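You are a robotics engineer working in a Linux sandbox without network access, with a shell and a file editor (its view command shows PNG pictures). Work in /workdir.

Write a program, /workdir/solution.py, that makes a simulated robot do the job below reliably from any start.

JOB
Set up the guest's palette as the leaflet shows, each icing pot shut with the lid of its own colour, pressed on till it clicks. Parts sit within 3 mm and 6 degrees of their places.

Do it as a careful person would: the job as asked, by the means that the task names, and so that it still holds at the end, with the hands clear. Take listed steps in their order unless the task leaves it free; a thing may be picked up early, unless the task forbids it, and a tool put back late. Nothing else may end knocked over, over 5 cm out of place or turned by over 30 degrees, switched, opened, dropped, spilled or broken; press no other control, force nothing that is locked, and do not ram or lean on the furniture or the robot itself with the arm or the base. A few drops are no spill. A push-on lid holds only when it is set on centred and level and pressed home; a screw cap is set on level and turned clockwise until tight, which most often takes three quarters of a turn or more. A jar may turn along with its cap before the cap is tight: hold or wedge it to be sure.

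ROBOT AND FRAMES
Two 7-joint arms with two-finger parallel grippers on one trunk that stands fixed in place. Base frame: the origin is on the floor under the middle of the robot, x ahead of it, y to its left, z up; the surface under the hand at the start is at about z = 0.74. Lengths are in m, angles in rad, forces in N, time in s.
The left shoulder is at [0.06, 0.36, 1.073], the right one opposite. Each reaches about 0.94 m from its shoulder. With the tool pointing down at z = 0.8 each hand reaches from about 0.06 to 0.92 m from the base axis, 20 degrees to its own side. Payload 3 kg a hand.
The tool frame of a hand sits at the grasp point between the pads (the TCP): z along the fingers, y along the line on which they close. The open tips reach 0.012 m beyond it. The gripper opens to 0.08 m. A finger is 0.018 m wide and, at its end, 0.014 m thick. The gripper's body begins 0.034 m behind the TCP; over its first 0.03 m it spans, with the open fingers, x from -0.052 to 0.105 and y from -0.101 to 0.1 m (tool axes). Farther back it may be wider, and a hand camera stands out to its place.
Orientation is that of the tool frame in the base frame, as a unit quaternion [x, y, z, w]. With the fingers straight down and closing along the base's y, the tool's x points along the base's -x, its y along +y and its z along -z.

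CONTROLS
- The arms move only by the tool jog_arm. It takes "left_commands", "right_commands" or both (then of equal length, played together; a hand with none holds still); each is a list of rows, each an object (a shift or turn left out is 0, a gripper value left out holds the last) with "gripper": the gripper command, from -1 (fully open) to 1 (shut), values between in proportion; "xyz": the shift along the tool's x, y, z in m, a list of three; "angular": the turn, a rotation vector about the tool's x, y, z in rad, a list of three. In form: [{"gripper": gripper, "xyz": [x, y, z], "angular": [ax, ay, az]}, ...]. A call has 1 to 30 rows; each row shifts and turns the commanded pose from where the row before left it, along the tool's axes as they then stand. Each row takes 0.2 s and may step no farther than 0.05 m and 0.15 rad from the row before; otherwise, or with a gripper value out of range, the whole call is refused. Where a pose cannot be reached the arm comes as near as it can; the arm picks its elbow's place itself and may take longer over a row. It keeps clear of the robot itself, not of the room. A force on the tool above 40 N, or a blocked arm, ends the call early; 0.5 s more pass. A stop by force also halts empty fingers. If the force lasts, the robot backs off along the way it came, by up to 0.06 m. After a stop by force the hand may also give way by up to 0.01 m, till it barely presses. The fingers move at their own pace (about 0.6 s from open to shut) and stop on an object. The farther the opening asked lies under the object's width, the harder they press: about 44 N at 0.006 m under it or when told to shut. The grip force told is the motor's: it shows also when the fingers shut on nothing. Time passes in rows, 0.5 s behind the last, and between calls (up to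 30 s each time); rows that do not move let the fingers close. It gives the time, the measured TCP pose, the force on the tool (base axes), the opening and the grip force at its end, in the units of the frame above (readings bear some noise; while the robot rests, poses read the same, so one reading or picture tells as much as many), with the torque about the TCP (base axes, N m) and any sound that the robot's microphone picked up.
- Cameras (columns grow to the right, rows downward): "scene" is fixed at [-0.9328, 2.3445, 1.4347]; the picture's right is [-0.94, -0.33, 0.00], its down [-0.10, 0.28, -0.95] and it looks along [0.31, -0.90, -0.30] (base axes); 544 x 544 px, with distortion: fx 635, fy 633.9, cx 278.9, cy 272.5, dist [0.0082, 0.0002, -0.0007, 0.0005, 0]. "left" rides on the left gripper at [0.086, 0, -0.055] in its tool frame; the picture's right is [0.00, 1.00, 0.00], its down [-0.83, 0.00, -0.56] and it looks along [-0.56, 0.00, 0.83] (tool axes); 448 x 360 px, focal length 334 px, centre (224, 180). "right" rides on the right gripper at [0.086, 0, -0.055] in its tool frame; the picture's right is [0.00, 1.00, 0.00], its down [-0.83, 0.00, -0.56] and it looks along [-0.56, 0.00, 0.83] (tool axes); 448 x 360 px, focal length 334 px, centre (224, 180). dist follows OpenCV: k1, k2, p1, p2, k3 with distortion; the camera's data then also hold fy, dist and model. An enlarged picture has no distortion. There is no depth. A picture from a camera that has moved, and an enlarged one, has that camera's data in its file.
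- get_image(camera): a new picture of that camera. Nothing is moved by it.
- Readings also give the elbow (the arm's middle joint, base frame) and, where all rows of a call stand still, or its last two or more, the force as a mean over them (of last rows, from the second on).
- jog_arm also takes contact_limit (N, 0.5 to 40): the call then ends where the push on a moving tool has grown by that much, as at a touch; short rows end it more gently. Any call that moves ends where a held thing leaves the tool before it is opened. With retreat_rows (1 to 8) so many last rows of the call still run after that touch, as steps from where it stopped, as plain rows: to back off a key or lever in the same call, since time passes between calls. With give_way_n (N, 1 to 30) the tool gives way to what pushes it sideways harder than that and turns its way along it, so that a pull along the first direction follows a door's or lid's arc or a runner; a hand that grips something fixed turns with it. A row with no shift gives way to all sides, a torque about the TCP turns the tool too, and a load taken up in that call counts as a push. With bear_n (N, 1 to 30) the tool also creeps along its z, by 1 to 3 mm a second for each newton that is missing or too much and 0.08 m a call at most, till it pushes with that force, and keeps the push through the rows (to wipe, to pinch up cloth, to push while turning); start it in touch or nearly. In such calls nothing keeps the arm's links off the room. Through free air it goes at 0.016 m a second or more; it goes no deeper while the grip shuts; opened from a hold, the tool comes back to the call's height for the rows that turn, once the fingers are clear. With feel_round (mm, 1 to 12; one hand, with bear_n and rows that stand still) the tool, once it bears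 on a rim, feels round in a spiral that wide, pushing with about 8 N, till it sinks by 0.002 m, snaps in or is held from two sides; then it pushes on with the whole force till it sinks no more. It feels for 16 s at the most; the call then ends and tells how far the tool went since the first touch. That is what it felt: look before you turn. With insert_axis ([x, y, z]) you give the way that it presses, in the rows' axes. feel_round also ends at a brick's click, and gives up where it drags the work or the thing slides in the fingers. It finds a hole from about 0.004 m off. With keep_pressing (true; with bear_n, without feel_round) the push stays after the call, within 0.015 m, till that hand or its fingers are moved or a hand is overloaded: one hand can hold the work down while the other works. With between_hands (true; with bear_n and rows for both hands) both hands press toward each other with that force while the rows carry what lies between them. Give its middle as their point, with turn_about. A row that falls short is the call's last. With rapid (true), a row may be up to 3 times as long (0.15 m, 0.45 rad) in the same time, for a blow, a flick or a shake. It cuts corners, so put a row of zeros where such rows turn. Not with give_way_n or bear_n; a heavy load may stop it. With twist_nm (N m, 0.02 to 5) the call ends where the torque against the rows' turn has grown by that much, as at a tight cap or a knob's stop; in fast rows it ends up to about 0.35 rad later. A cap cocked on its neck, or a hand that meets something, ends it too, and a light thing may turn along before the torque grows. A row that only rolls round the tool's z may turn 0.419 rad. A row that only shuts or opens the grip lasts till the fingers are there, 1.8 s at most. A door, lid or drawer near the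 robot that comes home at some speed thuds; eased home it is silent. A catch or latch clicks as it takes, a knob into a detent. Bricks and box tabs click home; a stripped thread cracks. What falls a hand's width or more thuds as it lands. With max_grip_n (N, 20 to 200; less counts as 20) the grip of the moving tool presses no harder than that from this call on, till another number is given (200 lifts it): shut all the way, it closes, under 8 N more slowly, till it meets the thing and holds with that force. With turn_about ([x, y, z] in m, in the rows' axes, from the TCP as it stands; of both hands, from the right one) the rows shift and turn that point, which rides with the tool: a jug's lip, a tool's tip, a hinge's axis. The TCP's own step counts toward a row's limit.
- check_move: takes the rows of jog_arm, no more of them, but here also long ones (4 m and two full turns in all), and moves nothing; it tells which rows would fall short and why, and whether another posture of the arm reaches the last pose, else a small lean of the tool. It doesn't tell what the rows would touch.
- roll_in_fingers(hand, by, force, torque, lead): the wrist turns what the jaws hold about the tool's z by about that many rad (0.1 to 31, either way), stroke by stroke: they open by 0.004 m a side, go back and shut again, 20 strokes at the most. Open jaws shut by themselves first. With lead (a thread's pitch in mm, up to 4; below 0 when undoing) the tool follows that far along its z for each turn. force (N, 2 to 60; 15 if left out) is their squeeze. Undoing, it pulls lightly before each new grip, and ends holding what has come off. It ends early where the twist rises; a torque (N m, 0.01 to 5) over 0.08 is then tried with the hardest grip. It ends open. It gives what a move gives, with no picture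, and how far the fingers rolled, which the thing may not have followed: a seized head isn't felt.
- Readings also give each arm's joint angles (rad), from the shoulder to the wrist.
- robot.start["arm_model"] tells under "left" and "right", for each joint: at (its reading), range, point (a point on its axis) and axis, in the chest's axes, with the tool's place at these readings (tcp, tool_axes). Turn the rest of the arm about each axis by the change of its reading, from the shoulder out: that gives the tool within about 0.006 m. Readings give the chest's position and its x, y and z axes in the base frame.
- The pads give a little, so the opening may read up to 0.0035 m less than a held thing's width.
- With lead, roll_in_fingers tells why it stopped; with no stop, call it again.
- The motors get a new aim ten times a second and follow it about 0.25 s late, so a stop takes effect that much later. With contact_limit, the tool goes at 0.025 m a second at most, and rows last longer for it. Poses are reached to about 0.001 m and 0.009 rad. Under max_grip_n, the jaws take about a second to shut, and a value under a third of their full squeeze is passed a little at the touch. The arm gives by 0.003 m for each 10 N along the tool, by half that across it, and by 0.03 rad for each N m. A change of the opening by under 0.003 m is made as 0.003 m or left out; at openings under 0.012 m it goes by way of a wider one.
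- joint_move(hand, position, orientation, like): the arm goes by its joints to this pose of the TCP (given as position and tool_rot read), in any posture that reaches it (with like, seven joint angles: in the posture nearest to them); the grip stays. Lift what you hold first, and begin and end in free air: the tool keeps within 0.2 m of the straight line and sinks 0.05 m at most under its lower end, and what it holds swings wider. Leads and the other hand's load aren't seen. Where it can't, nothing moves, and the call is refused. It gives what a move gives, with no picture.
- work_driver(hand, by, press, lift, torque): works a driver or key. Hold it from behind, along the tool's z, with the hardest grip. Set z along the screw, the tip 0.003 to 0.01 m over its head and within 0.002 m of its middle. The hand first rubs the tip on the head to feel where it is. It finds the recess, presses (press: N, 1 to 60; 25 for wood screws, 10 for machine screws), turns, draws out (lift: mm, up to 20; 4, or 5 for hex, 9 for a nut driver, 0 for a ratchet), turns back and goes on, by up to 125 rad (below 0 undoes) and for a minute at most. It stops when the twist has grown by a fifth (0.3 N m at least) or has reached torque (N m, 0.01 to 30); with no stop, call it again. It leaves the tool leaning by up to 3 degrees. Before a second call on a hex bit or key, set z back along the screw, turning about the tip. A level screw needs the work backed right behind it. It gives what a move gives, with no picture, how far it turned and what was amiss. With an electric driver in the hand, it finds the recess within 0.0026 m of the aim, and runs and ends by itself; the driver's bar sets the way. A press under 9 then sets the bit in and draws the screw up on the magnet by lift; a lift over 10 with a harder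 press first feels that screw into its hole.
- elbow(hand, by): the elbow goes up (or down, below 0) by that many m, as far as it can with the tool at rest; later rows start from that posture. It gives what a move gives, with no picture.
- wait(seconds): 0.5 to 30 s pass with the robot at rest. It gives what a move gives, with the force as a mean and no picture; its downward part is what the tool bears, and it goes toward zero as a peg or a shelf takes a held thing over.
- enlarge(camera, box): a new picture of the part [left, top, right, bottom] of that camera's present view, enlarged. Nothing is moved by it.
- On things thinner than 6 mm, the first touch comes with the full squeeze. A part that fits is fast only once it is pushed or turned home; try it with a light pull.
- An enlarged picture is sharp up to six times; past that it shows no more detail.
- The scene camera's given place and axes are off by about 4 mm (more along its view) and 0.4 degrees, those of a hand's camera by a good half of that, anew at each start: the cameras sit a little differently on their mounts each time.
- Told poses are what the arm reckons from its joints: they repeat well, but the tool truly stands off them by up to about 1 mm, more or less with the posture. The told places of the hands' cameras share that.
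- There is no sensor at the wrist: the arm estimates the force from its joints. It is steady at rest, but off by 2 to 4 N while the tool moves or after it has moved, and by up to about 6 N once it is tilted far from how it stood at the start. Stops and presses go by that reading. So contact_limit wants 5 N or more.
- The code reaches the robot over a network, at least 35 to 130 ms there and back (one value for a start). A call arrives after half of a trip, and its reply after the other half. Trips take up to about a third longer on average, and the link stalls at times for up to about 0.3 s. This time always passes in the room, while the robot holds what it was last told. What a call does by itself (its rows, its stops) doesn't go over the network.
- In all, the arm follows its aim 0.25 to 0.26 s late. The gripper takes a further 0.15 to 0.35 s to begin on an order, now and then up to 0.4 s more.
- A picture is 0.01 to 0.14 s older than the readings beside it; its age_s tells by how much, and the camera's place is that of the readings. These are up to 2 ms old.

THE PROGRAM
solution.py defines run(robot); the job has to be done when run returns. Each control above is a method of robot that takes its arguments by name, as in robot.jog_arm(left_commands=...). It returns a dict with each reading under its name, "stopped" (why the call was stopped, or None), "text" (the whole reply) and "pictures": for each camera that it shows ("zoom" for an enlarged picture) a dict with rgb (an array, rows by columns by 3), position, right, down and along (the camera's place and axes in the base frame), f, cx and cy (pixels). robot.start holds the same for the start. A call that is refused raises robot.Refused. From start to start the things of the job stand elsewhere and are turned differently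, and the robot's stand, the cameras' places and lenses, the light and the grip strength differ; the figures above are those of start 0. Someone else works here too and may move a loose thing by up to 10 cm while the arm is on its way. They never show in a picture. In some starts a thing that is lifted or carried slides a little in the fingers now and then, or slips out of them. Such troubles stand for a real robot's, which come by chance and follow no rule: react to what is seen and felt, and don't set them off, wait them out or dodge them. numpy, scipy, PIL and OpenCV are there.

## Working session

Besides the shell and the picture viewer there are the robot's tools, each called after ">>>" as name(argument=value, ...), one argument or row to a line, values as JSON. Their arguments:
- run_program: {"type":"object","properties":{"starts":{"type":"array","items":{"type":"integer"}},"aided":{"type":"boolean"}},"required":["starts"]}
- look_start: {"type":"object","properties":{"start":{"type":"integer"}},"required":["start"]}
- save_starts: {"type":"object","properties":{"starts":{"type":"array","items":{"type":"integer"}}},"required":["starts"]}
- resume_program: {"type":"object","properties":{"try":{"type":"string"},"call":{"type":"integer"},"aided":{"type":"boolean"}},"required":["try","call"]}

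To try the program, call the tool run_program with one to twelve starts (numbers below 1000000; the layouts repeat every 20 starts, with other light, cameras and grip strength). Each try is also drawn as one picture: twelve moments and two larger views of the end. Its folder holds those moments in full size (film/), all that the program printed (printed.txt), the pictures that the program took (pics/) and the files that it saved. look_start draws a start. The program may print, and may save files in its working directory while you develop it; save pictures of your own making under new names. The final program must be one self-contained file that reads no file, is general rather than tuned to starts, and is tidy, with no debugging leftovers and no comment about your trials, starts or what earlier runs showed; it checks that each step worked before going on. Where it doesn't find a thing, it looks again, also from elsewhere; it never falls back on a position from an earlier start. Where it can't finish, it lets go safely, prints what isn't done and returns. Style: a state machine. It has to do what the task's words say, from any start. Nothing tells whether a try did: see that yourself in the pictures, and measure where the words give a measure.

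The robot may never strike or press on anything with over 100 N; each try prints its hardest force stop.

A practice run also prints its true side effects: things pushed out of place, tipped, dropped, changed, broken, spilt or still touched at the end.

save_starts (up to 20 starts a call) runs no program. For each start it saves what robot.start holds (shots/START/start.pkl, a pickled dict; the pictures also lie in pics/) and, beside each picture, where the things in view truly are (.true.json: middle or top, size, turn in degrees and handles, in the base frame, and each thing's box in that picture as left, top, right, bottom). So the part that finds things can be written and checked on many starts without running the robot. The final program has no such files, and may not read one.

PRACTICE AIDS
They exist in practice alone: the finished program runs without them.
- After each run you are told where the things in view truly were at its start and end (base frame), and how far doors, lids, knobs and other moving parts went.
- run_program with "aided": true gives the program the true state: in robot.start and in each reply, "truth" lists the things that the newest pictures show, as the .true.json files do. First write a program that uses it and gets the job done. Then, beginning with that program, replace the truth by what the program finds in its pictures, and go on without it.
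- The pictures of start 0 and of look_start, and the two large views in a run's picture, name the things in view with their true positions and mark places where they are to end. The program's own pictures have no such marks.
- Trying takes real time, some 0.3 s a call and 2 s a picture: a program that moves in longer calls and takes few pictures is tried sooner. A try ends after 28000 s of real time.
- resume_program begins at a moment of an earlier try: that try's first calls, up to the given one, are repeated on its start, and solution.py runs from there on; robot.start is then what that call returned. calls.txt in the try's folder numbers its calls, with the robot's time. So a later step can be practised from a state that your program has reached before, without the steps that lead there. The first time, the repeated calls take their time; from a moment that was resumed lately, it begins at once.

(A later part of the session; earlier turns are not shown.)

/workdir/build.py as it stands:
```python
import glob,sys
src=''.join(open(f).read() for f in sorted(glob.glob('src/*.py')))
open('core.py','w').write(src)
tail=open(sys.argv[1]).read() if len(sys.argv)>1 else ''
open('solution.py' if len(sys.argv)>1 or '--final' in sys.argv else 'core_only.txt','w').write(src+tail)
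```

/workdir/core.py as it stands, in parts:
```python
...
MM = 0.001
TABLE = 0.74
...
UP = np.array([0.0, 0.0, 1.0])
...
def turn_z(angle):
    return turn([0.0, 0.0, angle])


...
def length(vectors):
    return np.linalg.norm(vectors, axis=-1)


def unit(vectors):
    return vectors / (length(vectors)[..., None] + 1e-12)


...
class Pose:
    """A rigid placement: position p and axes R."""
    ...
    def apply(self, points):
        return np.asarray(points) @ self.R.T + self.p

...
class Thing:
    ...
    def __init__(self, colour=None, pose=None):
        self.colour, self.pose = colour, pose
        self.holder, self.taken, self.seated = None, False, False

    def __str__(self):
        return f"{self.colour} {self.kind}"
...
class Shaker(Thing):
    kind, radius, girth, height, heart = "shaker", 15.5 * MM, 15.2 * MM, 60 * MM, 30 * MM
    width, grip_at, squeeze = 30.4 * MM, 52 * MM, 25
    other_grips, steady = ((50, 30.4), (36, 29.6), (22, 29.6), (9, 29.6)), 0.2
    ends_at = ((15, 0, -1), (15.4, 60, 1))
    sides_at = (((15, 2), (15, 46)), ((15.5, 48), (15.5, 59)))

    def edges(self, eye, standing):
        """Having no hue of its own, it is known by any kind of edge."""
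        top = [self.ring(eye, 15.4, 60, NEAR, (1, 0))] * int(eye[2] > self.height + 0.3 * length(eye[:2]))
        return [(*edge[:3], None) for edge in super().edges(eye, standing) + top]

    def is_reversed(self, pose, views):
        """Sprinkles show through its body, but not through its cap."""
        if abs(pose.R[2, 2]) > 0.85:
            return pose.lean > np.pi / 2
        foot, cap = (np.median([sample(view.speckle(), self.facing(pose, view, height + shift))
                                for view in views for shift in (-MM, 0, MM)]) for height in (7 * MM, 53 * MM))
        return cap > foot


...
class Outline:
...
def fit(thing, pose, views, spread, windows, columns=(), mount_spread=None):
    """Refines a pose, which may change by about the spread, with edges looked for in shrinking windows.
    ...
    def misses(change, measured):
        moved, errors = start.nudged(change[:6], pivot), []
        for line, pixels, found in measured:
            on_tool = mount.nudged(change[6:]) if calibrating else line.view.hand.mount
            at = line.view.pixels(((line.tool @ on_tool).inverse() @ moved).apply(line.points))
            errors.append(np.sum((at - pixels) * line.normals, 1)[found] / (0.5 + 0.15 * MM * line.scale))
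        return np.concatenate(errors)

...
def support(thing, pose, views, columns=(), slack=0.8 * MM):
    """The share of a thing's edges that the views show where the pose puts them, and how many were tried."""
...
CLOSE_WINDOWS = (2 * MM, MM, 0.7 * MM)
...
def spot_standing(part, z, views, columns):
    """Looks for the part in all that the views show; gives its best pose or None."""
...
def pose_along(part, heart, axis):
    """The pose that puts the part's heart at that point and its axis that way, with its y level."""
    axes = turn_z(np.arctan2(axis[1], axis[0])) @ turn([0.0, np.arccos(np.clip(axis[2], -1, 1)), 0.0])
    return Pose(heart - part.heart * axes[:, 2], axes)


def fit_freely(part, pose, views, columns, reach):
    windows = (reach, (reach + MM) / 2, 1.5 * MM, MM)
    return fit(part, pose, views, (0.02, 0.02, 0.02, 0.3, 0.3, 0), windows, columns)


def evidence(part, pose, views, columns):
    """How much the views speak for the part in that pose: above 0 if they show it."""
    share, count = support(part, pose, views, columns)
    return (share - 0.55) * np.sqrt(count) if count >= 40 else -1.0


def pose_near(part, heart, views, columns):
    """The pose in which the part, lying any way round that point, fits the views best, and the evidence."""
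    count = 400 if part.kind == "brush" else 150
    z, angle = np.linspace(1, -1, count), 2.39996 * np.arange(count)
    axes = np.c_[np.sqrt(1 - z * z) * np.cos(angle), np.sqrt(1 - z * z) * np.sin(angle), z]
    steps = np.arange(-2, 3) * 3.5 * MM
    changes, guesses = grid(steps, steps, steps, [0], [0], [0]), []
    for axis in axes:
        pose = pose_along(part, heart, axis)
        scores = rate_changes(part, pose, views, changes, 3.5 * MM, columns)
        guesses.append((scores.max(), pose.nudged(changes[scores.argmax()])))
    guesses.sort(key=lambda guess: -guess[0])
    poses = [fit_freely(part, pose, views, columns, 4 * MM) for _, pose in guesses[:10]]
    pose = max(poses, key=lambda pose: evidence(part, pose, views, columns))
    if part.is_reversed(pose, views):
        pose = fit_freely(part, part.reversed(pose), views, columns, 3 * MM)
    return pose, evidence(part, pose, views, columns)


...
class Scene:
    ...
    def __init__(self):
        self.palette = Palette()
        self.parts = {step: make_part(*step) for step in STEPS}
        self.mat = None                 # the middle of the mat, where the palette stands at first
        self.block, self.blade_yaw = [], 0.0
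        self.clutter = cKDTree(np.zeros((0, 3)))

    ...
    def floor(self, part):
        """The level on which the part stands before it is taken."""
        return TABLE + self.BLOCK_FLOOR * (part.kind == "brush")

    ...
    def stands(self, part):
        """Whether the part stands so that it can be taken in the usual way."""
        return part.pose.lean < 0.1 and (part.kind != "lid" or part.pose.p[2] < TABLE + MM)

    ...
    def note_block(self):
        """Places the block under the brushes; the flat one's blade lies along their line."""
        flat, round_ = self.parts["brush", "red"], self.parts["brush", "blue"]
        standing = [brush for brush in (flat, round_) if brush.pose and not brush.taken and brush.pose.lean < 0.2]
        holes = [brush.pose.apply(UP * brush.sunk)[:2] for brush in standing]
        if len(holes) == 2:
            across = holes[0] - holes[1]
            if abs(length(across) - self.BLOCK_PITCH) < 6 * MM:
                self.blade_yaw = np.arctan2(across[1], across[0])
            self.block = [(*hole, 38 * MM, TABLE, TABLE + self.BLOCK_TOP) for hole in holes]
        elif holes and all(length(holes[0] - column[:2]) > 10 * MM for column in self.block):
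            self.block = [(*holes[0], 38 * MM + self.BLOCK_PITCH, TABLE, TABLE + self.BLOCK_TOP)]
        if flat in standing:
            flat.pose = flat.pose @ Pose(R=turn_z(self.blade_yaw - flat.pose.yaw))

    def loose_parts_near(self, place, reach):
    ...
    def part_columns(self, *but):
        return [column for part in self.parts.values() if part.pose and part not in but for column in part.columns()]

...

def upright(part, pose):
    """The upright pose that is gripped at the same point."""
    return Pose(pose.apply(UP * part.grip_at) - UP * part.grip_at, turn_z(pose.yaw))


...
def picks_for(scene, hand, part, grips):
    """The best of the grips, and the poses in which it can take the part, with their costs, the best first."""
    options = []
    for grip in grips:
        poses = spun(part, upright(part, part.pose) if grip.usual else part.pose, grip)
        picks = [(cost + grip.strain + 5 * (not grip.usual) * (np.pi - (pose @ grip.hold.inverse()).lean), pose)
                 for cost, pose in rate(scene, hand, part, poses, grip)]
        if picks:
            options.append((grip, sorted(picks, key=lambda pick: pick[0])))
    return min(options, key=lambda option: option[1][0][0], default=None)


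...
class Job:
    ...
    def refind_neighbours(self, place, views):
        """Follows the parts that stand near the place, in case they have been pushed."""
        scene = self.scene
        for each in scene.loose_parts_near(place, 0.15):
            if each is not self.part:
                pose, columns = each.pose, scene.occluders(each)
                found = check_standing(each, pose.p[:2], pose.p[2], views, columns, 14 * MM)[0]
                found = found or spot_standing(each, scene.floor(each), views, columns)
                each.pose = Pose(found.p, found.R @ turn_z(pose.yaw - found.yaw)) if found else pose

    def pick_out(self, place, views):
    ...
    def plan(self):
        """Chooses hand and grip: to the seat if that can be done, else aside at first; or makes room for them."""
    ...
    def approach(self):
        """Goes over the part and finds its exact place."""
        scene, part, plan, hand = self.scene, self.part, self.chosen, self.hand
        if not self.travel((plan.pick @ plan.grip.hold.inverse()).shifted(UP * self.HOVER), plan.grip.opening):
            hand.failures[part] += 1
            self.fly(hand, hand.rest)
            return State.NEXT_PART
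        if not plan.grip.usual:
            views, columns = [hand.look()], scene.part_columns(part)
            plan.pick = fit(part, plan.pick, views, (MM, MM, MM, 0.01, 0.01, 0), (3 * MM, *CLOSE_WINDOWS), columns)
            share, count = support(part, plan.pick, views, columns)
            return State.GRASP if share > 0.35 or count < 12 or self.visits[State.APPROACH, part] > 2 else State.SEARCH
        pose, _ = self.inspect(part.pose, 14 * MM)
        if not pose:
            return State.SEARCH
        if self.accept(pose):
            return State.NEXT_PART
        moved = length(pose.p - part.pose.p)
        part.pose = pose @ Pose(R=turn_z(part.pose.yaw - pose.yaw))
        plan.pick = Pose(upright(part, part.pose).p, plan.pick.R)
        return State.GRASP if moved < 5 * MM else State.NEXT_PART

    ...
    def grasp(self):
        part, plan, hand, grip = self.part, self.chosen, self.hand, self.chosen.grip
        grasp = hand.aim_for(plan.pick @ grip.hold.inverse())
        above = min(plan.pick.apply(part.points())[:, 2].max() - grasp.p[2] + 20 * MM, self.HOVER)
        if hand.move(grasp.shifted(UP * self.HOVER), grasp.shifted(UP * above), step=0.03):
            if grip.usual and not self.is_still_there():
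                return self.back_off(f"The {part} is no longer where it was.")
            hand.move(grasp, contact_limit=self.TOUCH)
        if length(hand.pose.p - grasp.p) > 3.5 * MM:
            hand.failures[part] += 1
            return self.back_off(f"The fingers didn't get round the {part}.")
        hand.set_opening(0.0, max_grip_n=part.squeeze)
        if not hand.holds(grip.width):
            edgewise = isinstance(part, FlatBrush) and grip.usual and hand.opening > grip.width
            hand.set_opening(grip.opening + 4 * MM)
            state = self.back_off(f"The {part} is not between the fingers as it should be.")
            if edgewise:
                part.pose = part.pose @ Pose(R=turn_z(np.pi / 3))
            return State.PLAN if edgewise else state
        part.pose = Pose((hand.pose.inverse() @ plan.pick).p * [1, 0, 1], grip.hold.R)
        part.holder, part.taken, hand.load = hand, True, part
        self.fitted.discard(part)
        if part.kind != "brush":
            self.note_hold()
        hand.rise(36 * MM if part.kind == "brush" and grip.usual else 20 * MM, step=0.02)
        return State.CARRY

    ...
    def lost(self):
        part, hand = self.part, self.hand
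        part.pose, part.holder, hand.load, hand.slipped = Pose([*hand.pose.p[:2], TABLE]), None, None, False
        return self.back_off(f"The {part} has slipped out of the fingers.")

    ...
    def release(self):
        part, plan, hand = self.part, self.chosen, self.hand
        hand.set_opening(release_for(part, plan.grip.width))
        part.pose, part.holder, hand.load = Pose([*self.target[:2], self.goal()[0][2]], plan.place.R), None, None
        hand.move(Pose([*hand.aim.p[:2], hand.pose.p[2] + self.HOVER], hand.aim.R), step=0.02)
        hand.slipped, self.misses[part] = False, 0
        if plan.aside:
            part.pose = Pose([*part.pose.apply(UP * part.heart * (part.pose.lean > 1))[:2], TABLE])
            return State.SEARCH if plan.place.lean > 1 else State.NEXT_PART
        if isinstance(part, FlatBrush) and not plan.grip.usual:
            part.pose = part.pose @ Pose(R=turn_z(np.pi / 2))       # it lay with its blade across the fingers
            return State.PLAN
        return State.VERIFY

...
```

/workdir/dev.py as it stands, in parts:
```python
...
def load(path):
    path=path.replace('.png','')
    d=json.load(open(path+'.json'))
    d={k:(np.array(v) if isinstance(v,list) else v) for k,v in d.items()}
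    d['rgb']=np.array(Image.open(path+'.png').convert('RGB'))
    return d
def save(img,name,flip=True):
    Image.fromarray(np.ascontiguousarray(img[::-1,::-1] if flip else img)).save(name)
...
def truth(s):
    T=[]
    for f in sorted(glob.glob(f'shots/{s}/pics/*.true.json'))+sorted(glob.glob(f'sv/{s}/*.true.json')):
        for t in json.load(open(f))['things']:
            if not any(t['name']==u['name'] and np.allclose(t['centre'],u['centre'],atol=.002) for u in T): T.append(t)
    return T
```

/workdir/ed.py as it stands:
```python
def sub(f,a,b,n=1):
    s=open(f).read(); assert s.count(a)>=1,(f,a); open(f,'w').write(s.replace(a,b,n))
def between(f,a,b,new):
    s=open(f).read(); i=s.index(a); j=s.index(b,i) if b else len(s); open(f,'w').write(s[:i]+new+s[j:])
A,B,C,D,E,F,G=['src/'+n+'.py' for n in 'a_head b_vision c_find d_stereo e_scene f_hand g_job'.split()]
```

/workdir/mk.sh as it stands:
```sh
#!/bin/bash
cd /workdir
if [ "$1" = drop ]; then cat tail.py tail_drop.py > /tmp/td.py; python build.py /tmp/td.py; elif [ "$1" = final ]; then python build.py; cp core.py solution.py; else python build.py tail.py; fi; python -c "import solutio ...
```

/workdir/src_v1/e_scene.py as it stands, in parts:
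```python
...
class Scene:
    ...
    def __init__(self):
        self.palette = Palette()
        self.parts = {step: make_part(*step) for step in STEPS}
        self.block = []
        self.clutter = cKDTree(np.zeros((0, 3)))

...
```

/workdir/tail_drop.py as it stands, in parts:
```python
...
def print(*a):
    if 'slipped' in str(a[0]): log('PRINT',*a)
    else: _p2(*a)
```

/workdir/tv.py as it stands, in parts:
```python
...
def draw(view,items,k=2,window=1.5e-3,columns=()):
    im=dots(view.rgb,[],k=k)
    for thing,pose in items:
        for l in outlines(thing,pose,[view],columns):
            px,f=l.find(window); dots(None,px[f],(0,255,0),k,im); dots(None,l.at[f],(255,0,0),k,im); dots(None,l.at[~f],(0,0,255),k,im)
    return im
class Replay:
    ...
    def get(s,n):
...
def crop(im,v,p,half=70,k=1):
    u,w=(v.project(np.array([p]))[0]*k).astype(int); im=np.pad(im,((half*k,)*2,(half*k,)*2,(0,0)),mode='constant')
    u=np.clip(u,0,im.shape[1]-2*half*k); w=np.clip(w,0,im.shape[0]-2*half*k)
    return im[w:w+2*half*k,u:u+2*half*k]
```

```bash
cd /workdir && cp -r src src_v3 && cat > t_a.py <<'E'
from ed import *
sub(C,'''def evidence(part, pose''','''def laid_flat(part, pose, views, columns):
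    """The best pose near this one in which the part lies flat on the table."""
    heart = np.r_[pose.apply(UP * part.heart)[:2], TABLE + part.girth]
    flat = pose_along(part, heart, unit(pose.R[:, 2] * [1, 1, 0]))
    return fit(part, flat, views, (0, 0.02, 0.02, 0.3, 0, 0), (4 * MM, *CLOSE_WINDOWS), columns)


def evidence(part, pose''')
sub(C,'''for _, pose in guesses[:10]]
''','''for _, pose in guesses[:10]]
    poses += [fit_freely(part, laid_flat(part, pose, views, columns), views, columns, 1.5 * MM)
              for pose in poses[:5] if abs(pose.R[2, 2]) < 0.4]
''')
# the flat brush's yaw is kept on the part
sub(B,'''        self.holder, self.taken, self.seated = None, False, False
''','''        self.holder, self.taken, self.seated = None, False, False
        self.yaw = 0.0      # which way its x points while it stands; the pictures don't tell
''')
sub(E,"self.block, self.blade_yaw = [], 0.0","self.block = []")
sub(E,"self.blade_yaw = np.arctan2","flat.yaw = np.arctan2")
sub(E,'''        if flat in standing:
            flat.pose = flat.pose @ Pose(R=turn_z(self.blade_yaw - flat.pose.yaw))
''','')
sub(F,'''def upright(part, pose):
    """The upright pose that is gripped at the same point."""
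    return Pose(pose.apply(UP * part.grip_at) - UP * part.grip_at, turn_z(pose.yaw))''','''def upright(part):
    """The upright pose in which the part is gripped at the same point as it stands."""
    return Pose(part.pose.apply(UP * part.grip_at) - UP * part.grip_at, turn_z(part.yaw))''')
sub(F,"upright(part, part.pose)","upright(part)")
sub(G,'''                found = found or spot_standing(each, scene.floor(each), views, columns)
                each.pose = Pose(found.p, found.R @ turn_z(pose.yaw - found.yaw)) if found else pose
''','''                each.pose = found or spot_standing(each, scene.floor(each), views, columns) or pose
''')
sub(G,'''        moved = length(pose.p - part.pose.p)
        part.pose = pose @ Pose(R=turn_z(part.pose.yaw - pose.yaw))
        plan.pick = Pose(upright(part, part.pose).p, plan.pick.R)
''','''        moved, part.pose = length(pose.p - part.pose.p), pose
        plan.pick = Pose(upright(part).p, plan.pick.R)
''')
sub(G,'''            if edgewise:
                part.pose = part.pose @ Pose(R=turn_z(np.pi / 3))
            return''','''            part.yaw += edgewise * np.pi / 3
            return''')
sub(G,'''        part.pose, part.holder, hand.load, hand.slipped = Pose([*hand''','''        part.yaw = (hand.pose @ part.pose).yaw
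        part.pose, part.holder, hand.load, hand.slipped = Pose([*hand''')
sub(G,'''        hand.slipped, self.misses[part] = False, 0
''','''        hand.slipped, self.misses[part], part.yaw = False, 0, plan.place.yaw
''')
sub(G,'''            part.pose = part.pose @ Pose(R=turn_z(np.pi / 2))       # it lay''','''            part.yaw += np.pi / 2       # it lay''')
E
python t_a.py; cat > t_a.py <<'E'
from tv import *
R=Replay('020_start29')
vs=[R.get(n) for n in (500,502,504)]; views=[v[0] for v in vs]; sc,p=vs[0][1:]
heart=p.pose.apply(UP*p.heart); print(heart*1000)
cols=sc.part_columns(p)
pose,w=pose_near(p,heart,views,cols); print(pose.apply(UP*p.heart)*1000,pose.R[:,2],w,[support(p,pose,[v],cols) for v in views])
E
python t_a.py; grep -n "red brush" runs/020_start24/log.txt | cut -c1-150 | head -70
```

```text
[ 276.45 -113.75  756.05]
[ 277.69 -113.54  753.  ] [-0.88 -0.45 -0.16] 1.335600549875908 [(np.float64(0.581081081081081), 74), (np.float64(0.7162162162162162), 74), (np.float64(0.6216216216216216), 74)]
402:[576 857s 1207r] plan red brush left
404:[579 862s 1212r] approach red brush right
406:[584 876s 1226r] grasp red brush right
407:[589 883s 1233r] carry red brush right
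409:FORCED DROP red brush 6 [515.2, -99.6, 1007.4]
410:[590 887s 1236r] carry red brush right
411:[590 887s 1236r] lost red brush right
412:PRINT The red brush has slipped out of the fingers.
413:[591 888s 1238r] search red brush right
421:[667 1005s 1354r] next_part red brush left
422:[667 1005s 1354r] plan red brush left
424:[670 1011s 1358r] approach red brush right
426:[675 1023s 1368r] grasp red brush right
427:PRINT The red brush is not between the fingers as it should be.
428:[681 1031s 1375r] plan red brush right
430:[682 1031s 1375r] approach red brush right
431:[687 1041s 1385r] search red brush right
439:[771 1182s 1532r] next_part red brush left
440:[771 1182s 1532r] plan red brush left
442:[774 1188s 1537r] approach red brush right
444:[779 1200s 1547r] grasp red brush right
445:PRINT The red brush is not between the fingers as it should be.
446:[785 1208s 1555r] plan red brush right
448:[786 1208s 1555r] approach red brush right
450:[791 1217s 1564r] grasp red brush right
451:[796 1224s 1571r] carry red brush right
452:[797 1227s 1576r] aim red brush right
454:[798 1227s 1577r] carry red brush right
455:[799 1229s 1579r] aim red brush right
458:[802 1232s 1584r] insert red brush right
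461:[803 1236s 1592r] release red brush right
462:[805 1238s 1595r] verify red brush right
464:PRINT The red brush is in place.
465:[809 1244s 1601r] next_part red brush right
```

```bash
cd /workdir && sed -n 409,465p runs/020_start24/log.txt | cut -c1-200; cat >> t_a.py <<'E'
q=laid_flat(p,pose,views,cols); print(q.apply(UP*p.heart)*1000,q.R[:,2],evidence(p,q,views,cols),[support(p,q,[v],cols) for v in views])
print([t for t in (views[0].truth['things'] if isinstance(views[0].truth,dict) else views[0].truth) if 'shaker' in t['name']])
ims=[crop(draw(v,[(p,q)],k=3,window=.8e-3),v,heart,70,3) for v in views]
from PIL import Image; Image.fromarray(np.hstack(ims)).save('v/a.png')
E
python t_a.py
```

```text
FORCED DROP red brush 6 [515.2, -99.6, 1007.4]
[590 887s 1236r] carry red brush right
[590 887s 1236r] lost red brush right
PRINT The red brush has slipped out of the fingers.
[591 888s 1238r] search red brush right
  pal#595 True seatmove [0.8, 1.1] sup 0.52/266 err [-0.1, 1.4, 0.0] tilt 0.0/0 
  pal#605 True seatmove [0.1, -0.2] sup 0.70/294 err [-0.0, 1.2, 0.0] tilt 0.0/0 
  pal#619 True seatmove [-0.4, -0.6] sup 0.75/153 err [0.2, 0.8, 0.0] tilt 0.0/0 
  pal#633 True seatmove [0.4, 1.4] sup 0.35/117 err [0.4, 2.1, 0.0] tilt 0.0/0 
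  pal#645 True seatmove [-0.4, -1.2] sup 0.71/218 err [0.2, 1.0, 0.0] tilt 0.0/0 
  pal#659 True seatmove [-0.7, 0.3] sup 0.46/231 err [-0.5, 1.3, 0.0] tilt 0.0/0 
  found [545.6, -176.6, 744.0] err [1.2, 0.3, 4.5] tilt 0.3/0
[667 1005s 1354r] next_part red brush left
[667 1005s 1354r] plan red brush left
  plan right cost 3.58 tilt -12 yaw 0 90 lean 0 0 at [545.6, -176.6, 744.0] aside False grip [0.0, 0.0, 98.0] open 0.018
[670 1011s 1358r] approach red brush right
  seen err [-0.7, -0.1, 4.5] tilt 0.0/0
[675 1023s 1368r] grasp red brush right
PRINT The red brush is not between the fingers as it should be.
[681 1031s 1375r] plan red brush right
  plan right cost 5.56 tilt 36 yaw 60 90 lean 0 0 at [544.4, -176.7, 744.0] aside False grip [-0.0, 0.0, 98.0] open 0.018
[682 1031s 1375r] approach red brush right
[687 1041s 1385r] search red brush right
  pal#691 True seatmove [1.0, 0.0] sup 0.75/183 err [-0.0, 1.2, 0.0] tilt 0.0/0 
  pal#703 True seatmove [-0.2, 0.0] sup 0.49/303 err [-0.1, 1.2, 0.0] tilt 0.0/0 
  pal#723 True seatmove [-0.2, -0.8] sup 0.75/154 err [0.1, 0.6, 0.0] tilt 0.0/0 
  pal#737 True seatmove [0.3, 1.2] sup 0.28/116 err [0.4, 1.8, 0.0] tilt 0.0/0 
  pal#749 True seatmove [-0.7, -0.8] sup 0.66/219 err [-0.2, 1.0, 0.0] tilt 0.0/0 
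  pal#763 True seatmove [-0.2, 0.4] sup 0.48/231 err [-0.5, 1.4, 0.0] tilt 0.0/0 
  found [545.8, -176.7, 744.0] err [1.6, 0.1, 4.5] tilt 0.3/0
[771 1182s 1532r] next_part red brush left
[771 1182s 1532r] plan red brush left
  plan right cost 3.78 tilt -12 yaw 0 90 lean 0 0 at [545.8, -176.7, 744.0] aside False grip [0.0, 0.0, 98.0] open 0.018
[774 1188s 1537r] approach red brush right
  seen err [-0.9, -2.2, 4.5] tilt 0.0/0
[779 1200s 1547r] grasp red brush right
PRINT The red brush is not between the fingers as it should be.
[785 1208s 1555r] plan red brush right
  plan right cost 4.47 tilt 0 yaw 60 90 lean 0 0 at [543.1, -178.8, 744.0] aside False grip [0.0, 0.0, 98.0] open 0.018
[786 1208s 1555r] approach red brush right
  seen err [0.7, -0.1, 4.5] tilt 0.0/0
[791 1217s 1564r] grasp red brush right
[796 1224s 1571r] carry red brush right
[797 1227s 1576r] aim red brush right
  load#798 SLID by [0.0, 0.0, 0.0] -4.1deg kin err [0.8, -4.7, 2.3] tilt 0.1/2 err [0.8, -2.1, 2.4] tilt 4.2/2
[798 1227s 1577r] carry red brush right
[799 1229s 1579r] aim red brush right
  load#800 kept by [-0.0, 0.0, 0.0] 0.0deg kin err [0.9, -1.8, 3.1] tilt 0.4/2 err [0.9, -1.8, 3.1] tilt 0.4/2
  pal#800 True seatmove [1.1, -0.3] sup 0.88/138 err [-0.0, 0.9, 0.0] tilt 0.0/0 miss [0.1, 0.7, 61.1]
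[802 1232s 1584r] insert red brush right
  STOP 803 jog_arm {'contact_limit': 7} stopped in row 16 (right hand): the force on the tool changed by as much as was asked; the commanded pose now lies on the row's line, as far along as the tool g
  left 5.6 F [-0.4, -0.9, -0.9] w 0.0078
[803 1236s 1592r] release red brush right
[805 1238s 1595r] verify red brush right
  pal#806 True seatmove [-0.3, 0.2] sup 0.87/135 err [-0.2, 1.1, 0.0] tilt 0.0/0 
PRINT The red brush is in place.
[809 1244s 1601r] next_part red brush right
[ 276.45 -113.75  756.05]
[ 277.69 -113.54  753.  ] [-0.88 -0.45 -0.16] 1.335600549875908 [(np.float64(0.581081081081081), 74), (np.float64(0.7162162162162162), 74), (np.float64(0.6216216216216216), 74)]
[ 278.6  -112.83  755.2 ] [-0.91 -0.42  0.  ] 1.0671381277902976 [(np.float64(0.6216216216216216), 74), (np.float64(0.6756756756756757), 74), (np.float64(0.5675675675675675), 74)]
[{'name': 'sprinkle shaker', 'centre': [0.278, -0.113, 0.755], 'size': [0.031, 0.031, 0.06], 'yaw': 115.0, 'tilt': 89, 'foot_top_z': [0.736, 0.775]}, {'name': 'sprinkle shaker', 'centre': [0.444, -0.177, 0.773], 'size': [0.031, 0.031, 0.06], 'yaw': -165.0, 'tilt': 0, 'foot_top_z': [0.743, 0.803]}]
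```

View /workdir/v/a.png

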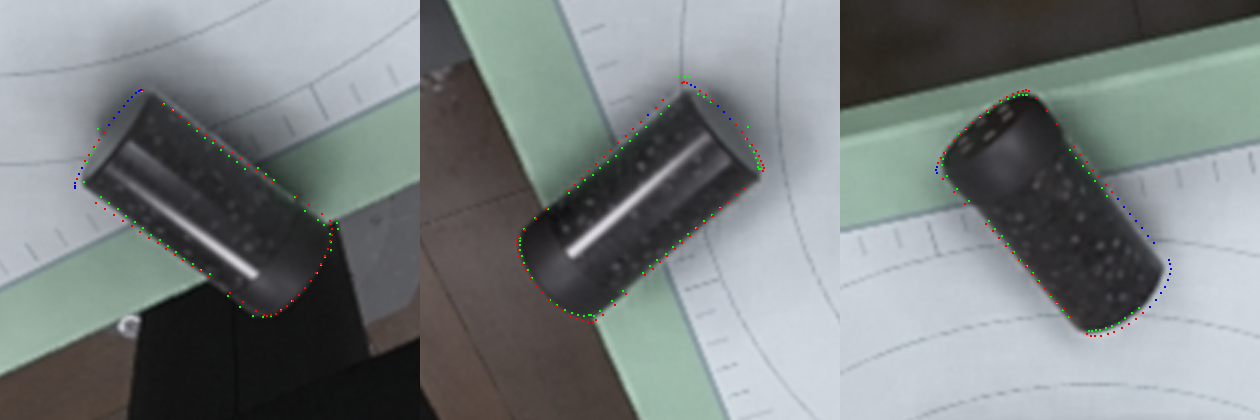

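```bash
cd /workdir && cat > t_a.py <<'E'
from tv import *
cases=[]
for run,d,pose in pickle.load(open('ident.pkl','rb')):
    R=Replay(run); W=[R.get(n) for n in d['near']]; sc,p=W[0][1:]
    if p.kind=='shaker' and d['true']['tilt']>30: cases.append((p,Pose(*pose),[w[0] for w in W],sc.part_columns(p),d['true']))
R=Replay('020_start29'); vs=[R.get(n) for n in (500,502,504)]; sc,p=vs[0][1:]
cases.append((p,pose_along(p,np.array([.2786,-.1128,.7552]),np.array([-.91,-.42,0])),[v[0] for v in vs],sc.part_columns(p),dict(centre=[.278,-.113,.755],tilt=89)))
print([(c[0].colour,c[4]['tilt']) for c in cases])
for r,z0,rc in ((15,0,15.5),(14.5,.5,15.5),(14,1,15.5),(14,1.5,15.3),(13.6,1.5,15.3),(13.2,2,15.3),(14.2,1.5,15.3)):
    Shaker.ends_at=((r,z0,-1),(rc-.1,60,1)); Shaker.sides_at=(((r,3),(r,46)),((rc,48),(rc,59)))
    out=[]
    for p,pose,views,cols,t in cases:
        q=fit_freely(p,pose,views,cols,2.5*MM); out.append(f"{evidence(p,q,views,cols):.1f}/{1e3*length(q.apply(UP*.03)-t['centre']):.1f}/{np.degrees(q.lean)-t['tilt']:.0f}")
    print(r,z0,rc,out)
E
python t_a.py
```

```text
[('white', 88), ('black', 84), ('white', 89), ('black', 84), ('white', 89), ('black', 89), ('white', 54), ('black', 74), ('black', 89)]
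15 0 15.5 ['6.3/2.4/-0', '4.0/3.2/0', '5.3/1.6/1', '2.1/3.0/2', '6.0/1.4/-1', '3.9/1.7/1', '5.9/1.5/0', '3.6/2.6/-1', '1.3/1.7/6']
14.5 0.5 15.5 ['4.2/1.4/0', '4.7/2.2/1', '3.9/0.8/1', '4.0/2.3/2', '4.6/1.2/0', '5.8/0.9/0', '4.0/0.9/1', '5.0/2.2/-0', '4.4/0.7/1']
14 1 15.5 ['3.8/1.7/2', '5.5/1.2/-2', '4.2/0.9/2', '5.2/1.5/-0', '3.8/1.2/1', '6.1/1.5/1', '4.5/0.9/2', '5.8/1.7/1', '5.2/1.4/0']
14 1.5 15.3 ['3.8/1.4/5', '6.1/1.0/-1', '4.5/1.2/2', '5.9/1.7/1', '4.0/1.7/0', '6.4/1.9/2', '4.0/1.6/1', '6.1/1.9/1', '5.2/1.1/-0']
13.6 1.5 15.3 ['3.4/1.0/4', '6.3/1.0/0', '4.7/1.5/2', '6.0/1.7/1', '4.3/1.8/1', '6.5/1.9/1', '3.9/1.7/1', '5.8/2.1/1', '4.8/1.1/0']
13.2 2 15.3 ['3.3/1.3/5', '3.7/2.0/2', '4.5/1.5/-0', '4.3/2.0/3', '3.5/2.0/2', '3.4/2.7/2', '4.2/1.4/2', '5.8/2.2/2', '3.2/1.5/1']
14.2 1.5 15.3 ['3.6/1.4/5', '6.0/1.1/-1', '4.4/1.2/2', '5.8/1.7/1', '3.9/1.6/0', '6.5/1.8/2', '4.0/0.7/2', '5.7/2.0/1', '5.2/0.8/1']
```

```bash
cd /workdir && cat > t_a.py <<'E'
from ed import *
sub(B,'''    ends_at = ((15, 0, -1), (15.4, 60, 1))
    sides_at = (((15, 2), (15, 46)), ((15.5, 48), (15.5, 59)))

''','''
    def __init__(self, colour):
        super().__init__(colour)
        wall = 1.0 if colour == "black" else 0.0        # dark sprinkles show better than the glass round them
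        self.ends_at = ((15 - wall, 1.5 * wall, -1), (15.4, 60, 1))
        self.sides_at = (((15 - wall, 3), (15 - wall, 46)), ((15.5, 48), (15.5, 59)))

''')
E
python t_a.py; cat > t_a.py <<'E'
from tv import *
import core
cases=[]
for run,d,pose in pickle.load(open('ident.pkl','rb')):
    R=Replay(run); W=[R.get(n) for n in d['near']]; sc,p=W[0][1:]
    if d['true']['tilt']>60: cases.append((p,Pose(*pose),[w[0] for w in W],sc.part_columns(p),d['true']))
R=Replay('020_start29'); vs=[R.get(n) for n in (500,502,504)]; sc,p=vs[0][1:]
cases.append((p,pose_along(p,np.array([.2786,-.1128,.7552]),np.array([-.91,-.42,0])),[v[0] for v in vs],sc.part_columns(p),dict(centre=[.278,-.113,.755],tilt=89)))
LF=core.laid_flat
for p,pose,views,cols,t in cases:
    out=[]
    for lf in (LF,lambda part,pose,*a:pose):
        core.laid_flat=lf
        q,w=pose_near(p,pose.apply(UP*p.heart)+[.003,-.002,.002],views,cols); out.append(f"{w:.1f}/{1e3*length(q.apply(UP*p.height/2)-t['centre']):.1f}/{np.degrees(q.lean)-t['tilt']:.0f}")
    print(p,t['tilt'],out,flush=True)
E
python t_a.py
```

```text
white shaker 88 ['6.4/2.2/-0', '6.4/2.2/-0']
black shaker 84 ['6.0/1.0/-1', '6.0/1.0/-1']
green pot 90 ['3.3/1.3/4', '3.3/1.3/4']
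red brush 100 ['5.9/1.1/0', '5.9/1.1/0']
blue brush 80 ['6.8/1.2/-0', '6.8/1.2/-0']
white shaker 89 ['5.2/1.6/1', '5.2/1.6/1']
black shaker 84 ['5.6/1.7/1', '5.6/1.7/1']
green pot 98 ['5.3/1.4/2', '5.3/1.4/2']
red brush 97 ['6.1/1.5/1', '6.1/1.5/1']
white shaker 89 ['6.1/1.4/-1', '6.0/1.4/-1']
black shaker 89 ['6.2/1.9/2', '6.3/1.9/2']
orange pot 90 ['4.9/0.8/0', '4.9/0.8/0']
black shaker 74 ['5.9/1.9/1', '5.9/1.9/1']
teal pot 90 ['4.6/0.9/2', '4.6/0.9/2']
red brush 90 ['4.1/1.3/-1', '4.1/1.3/-1']
black shaker 89 ['4.0/1.2/-1', '4.0/1.2/-1']
```

```bash
cd /workdir && cat > t_a.py <<'E'
from ed import *
between(C,'def laid_flat','def evidence','')
sub(C,'''    poses += [fit_freely(part, laid_flat(part, pose, views, columns), views, columns, 1.5 * MM)
              for pose in poses[:5] if abs(pose.R[2, 2]) < 0.4]
''','')
E
python t_a.py; ./mk.sh; df -h /workdir | tail -1; du -sh runs
```

```text
/dev/vda        252G  3.0G   79G   4% /
1.5G	runs
```

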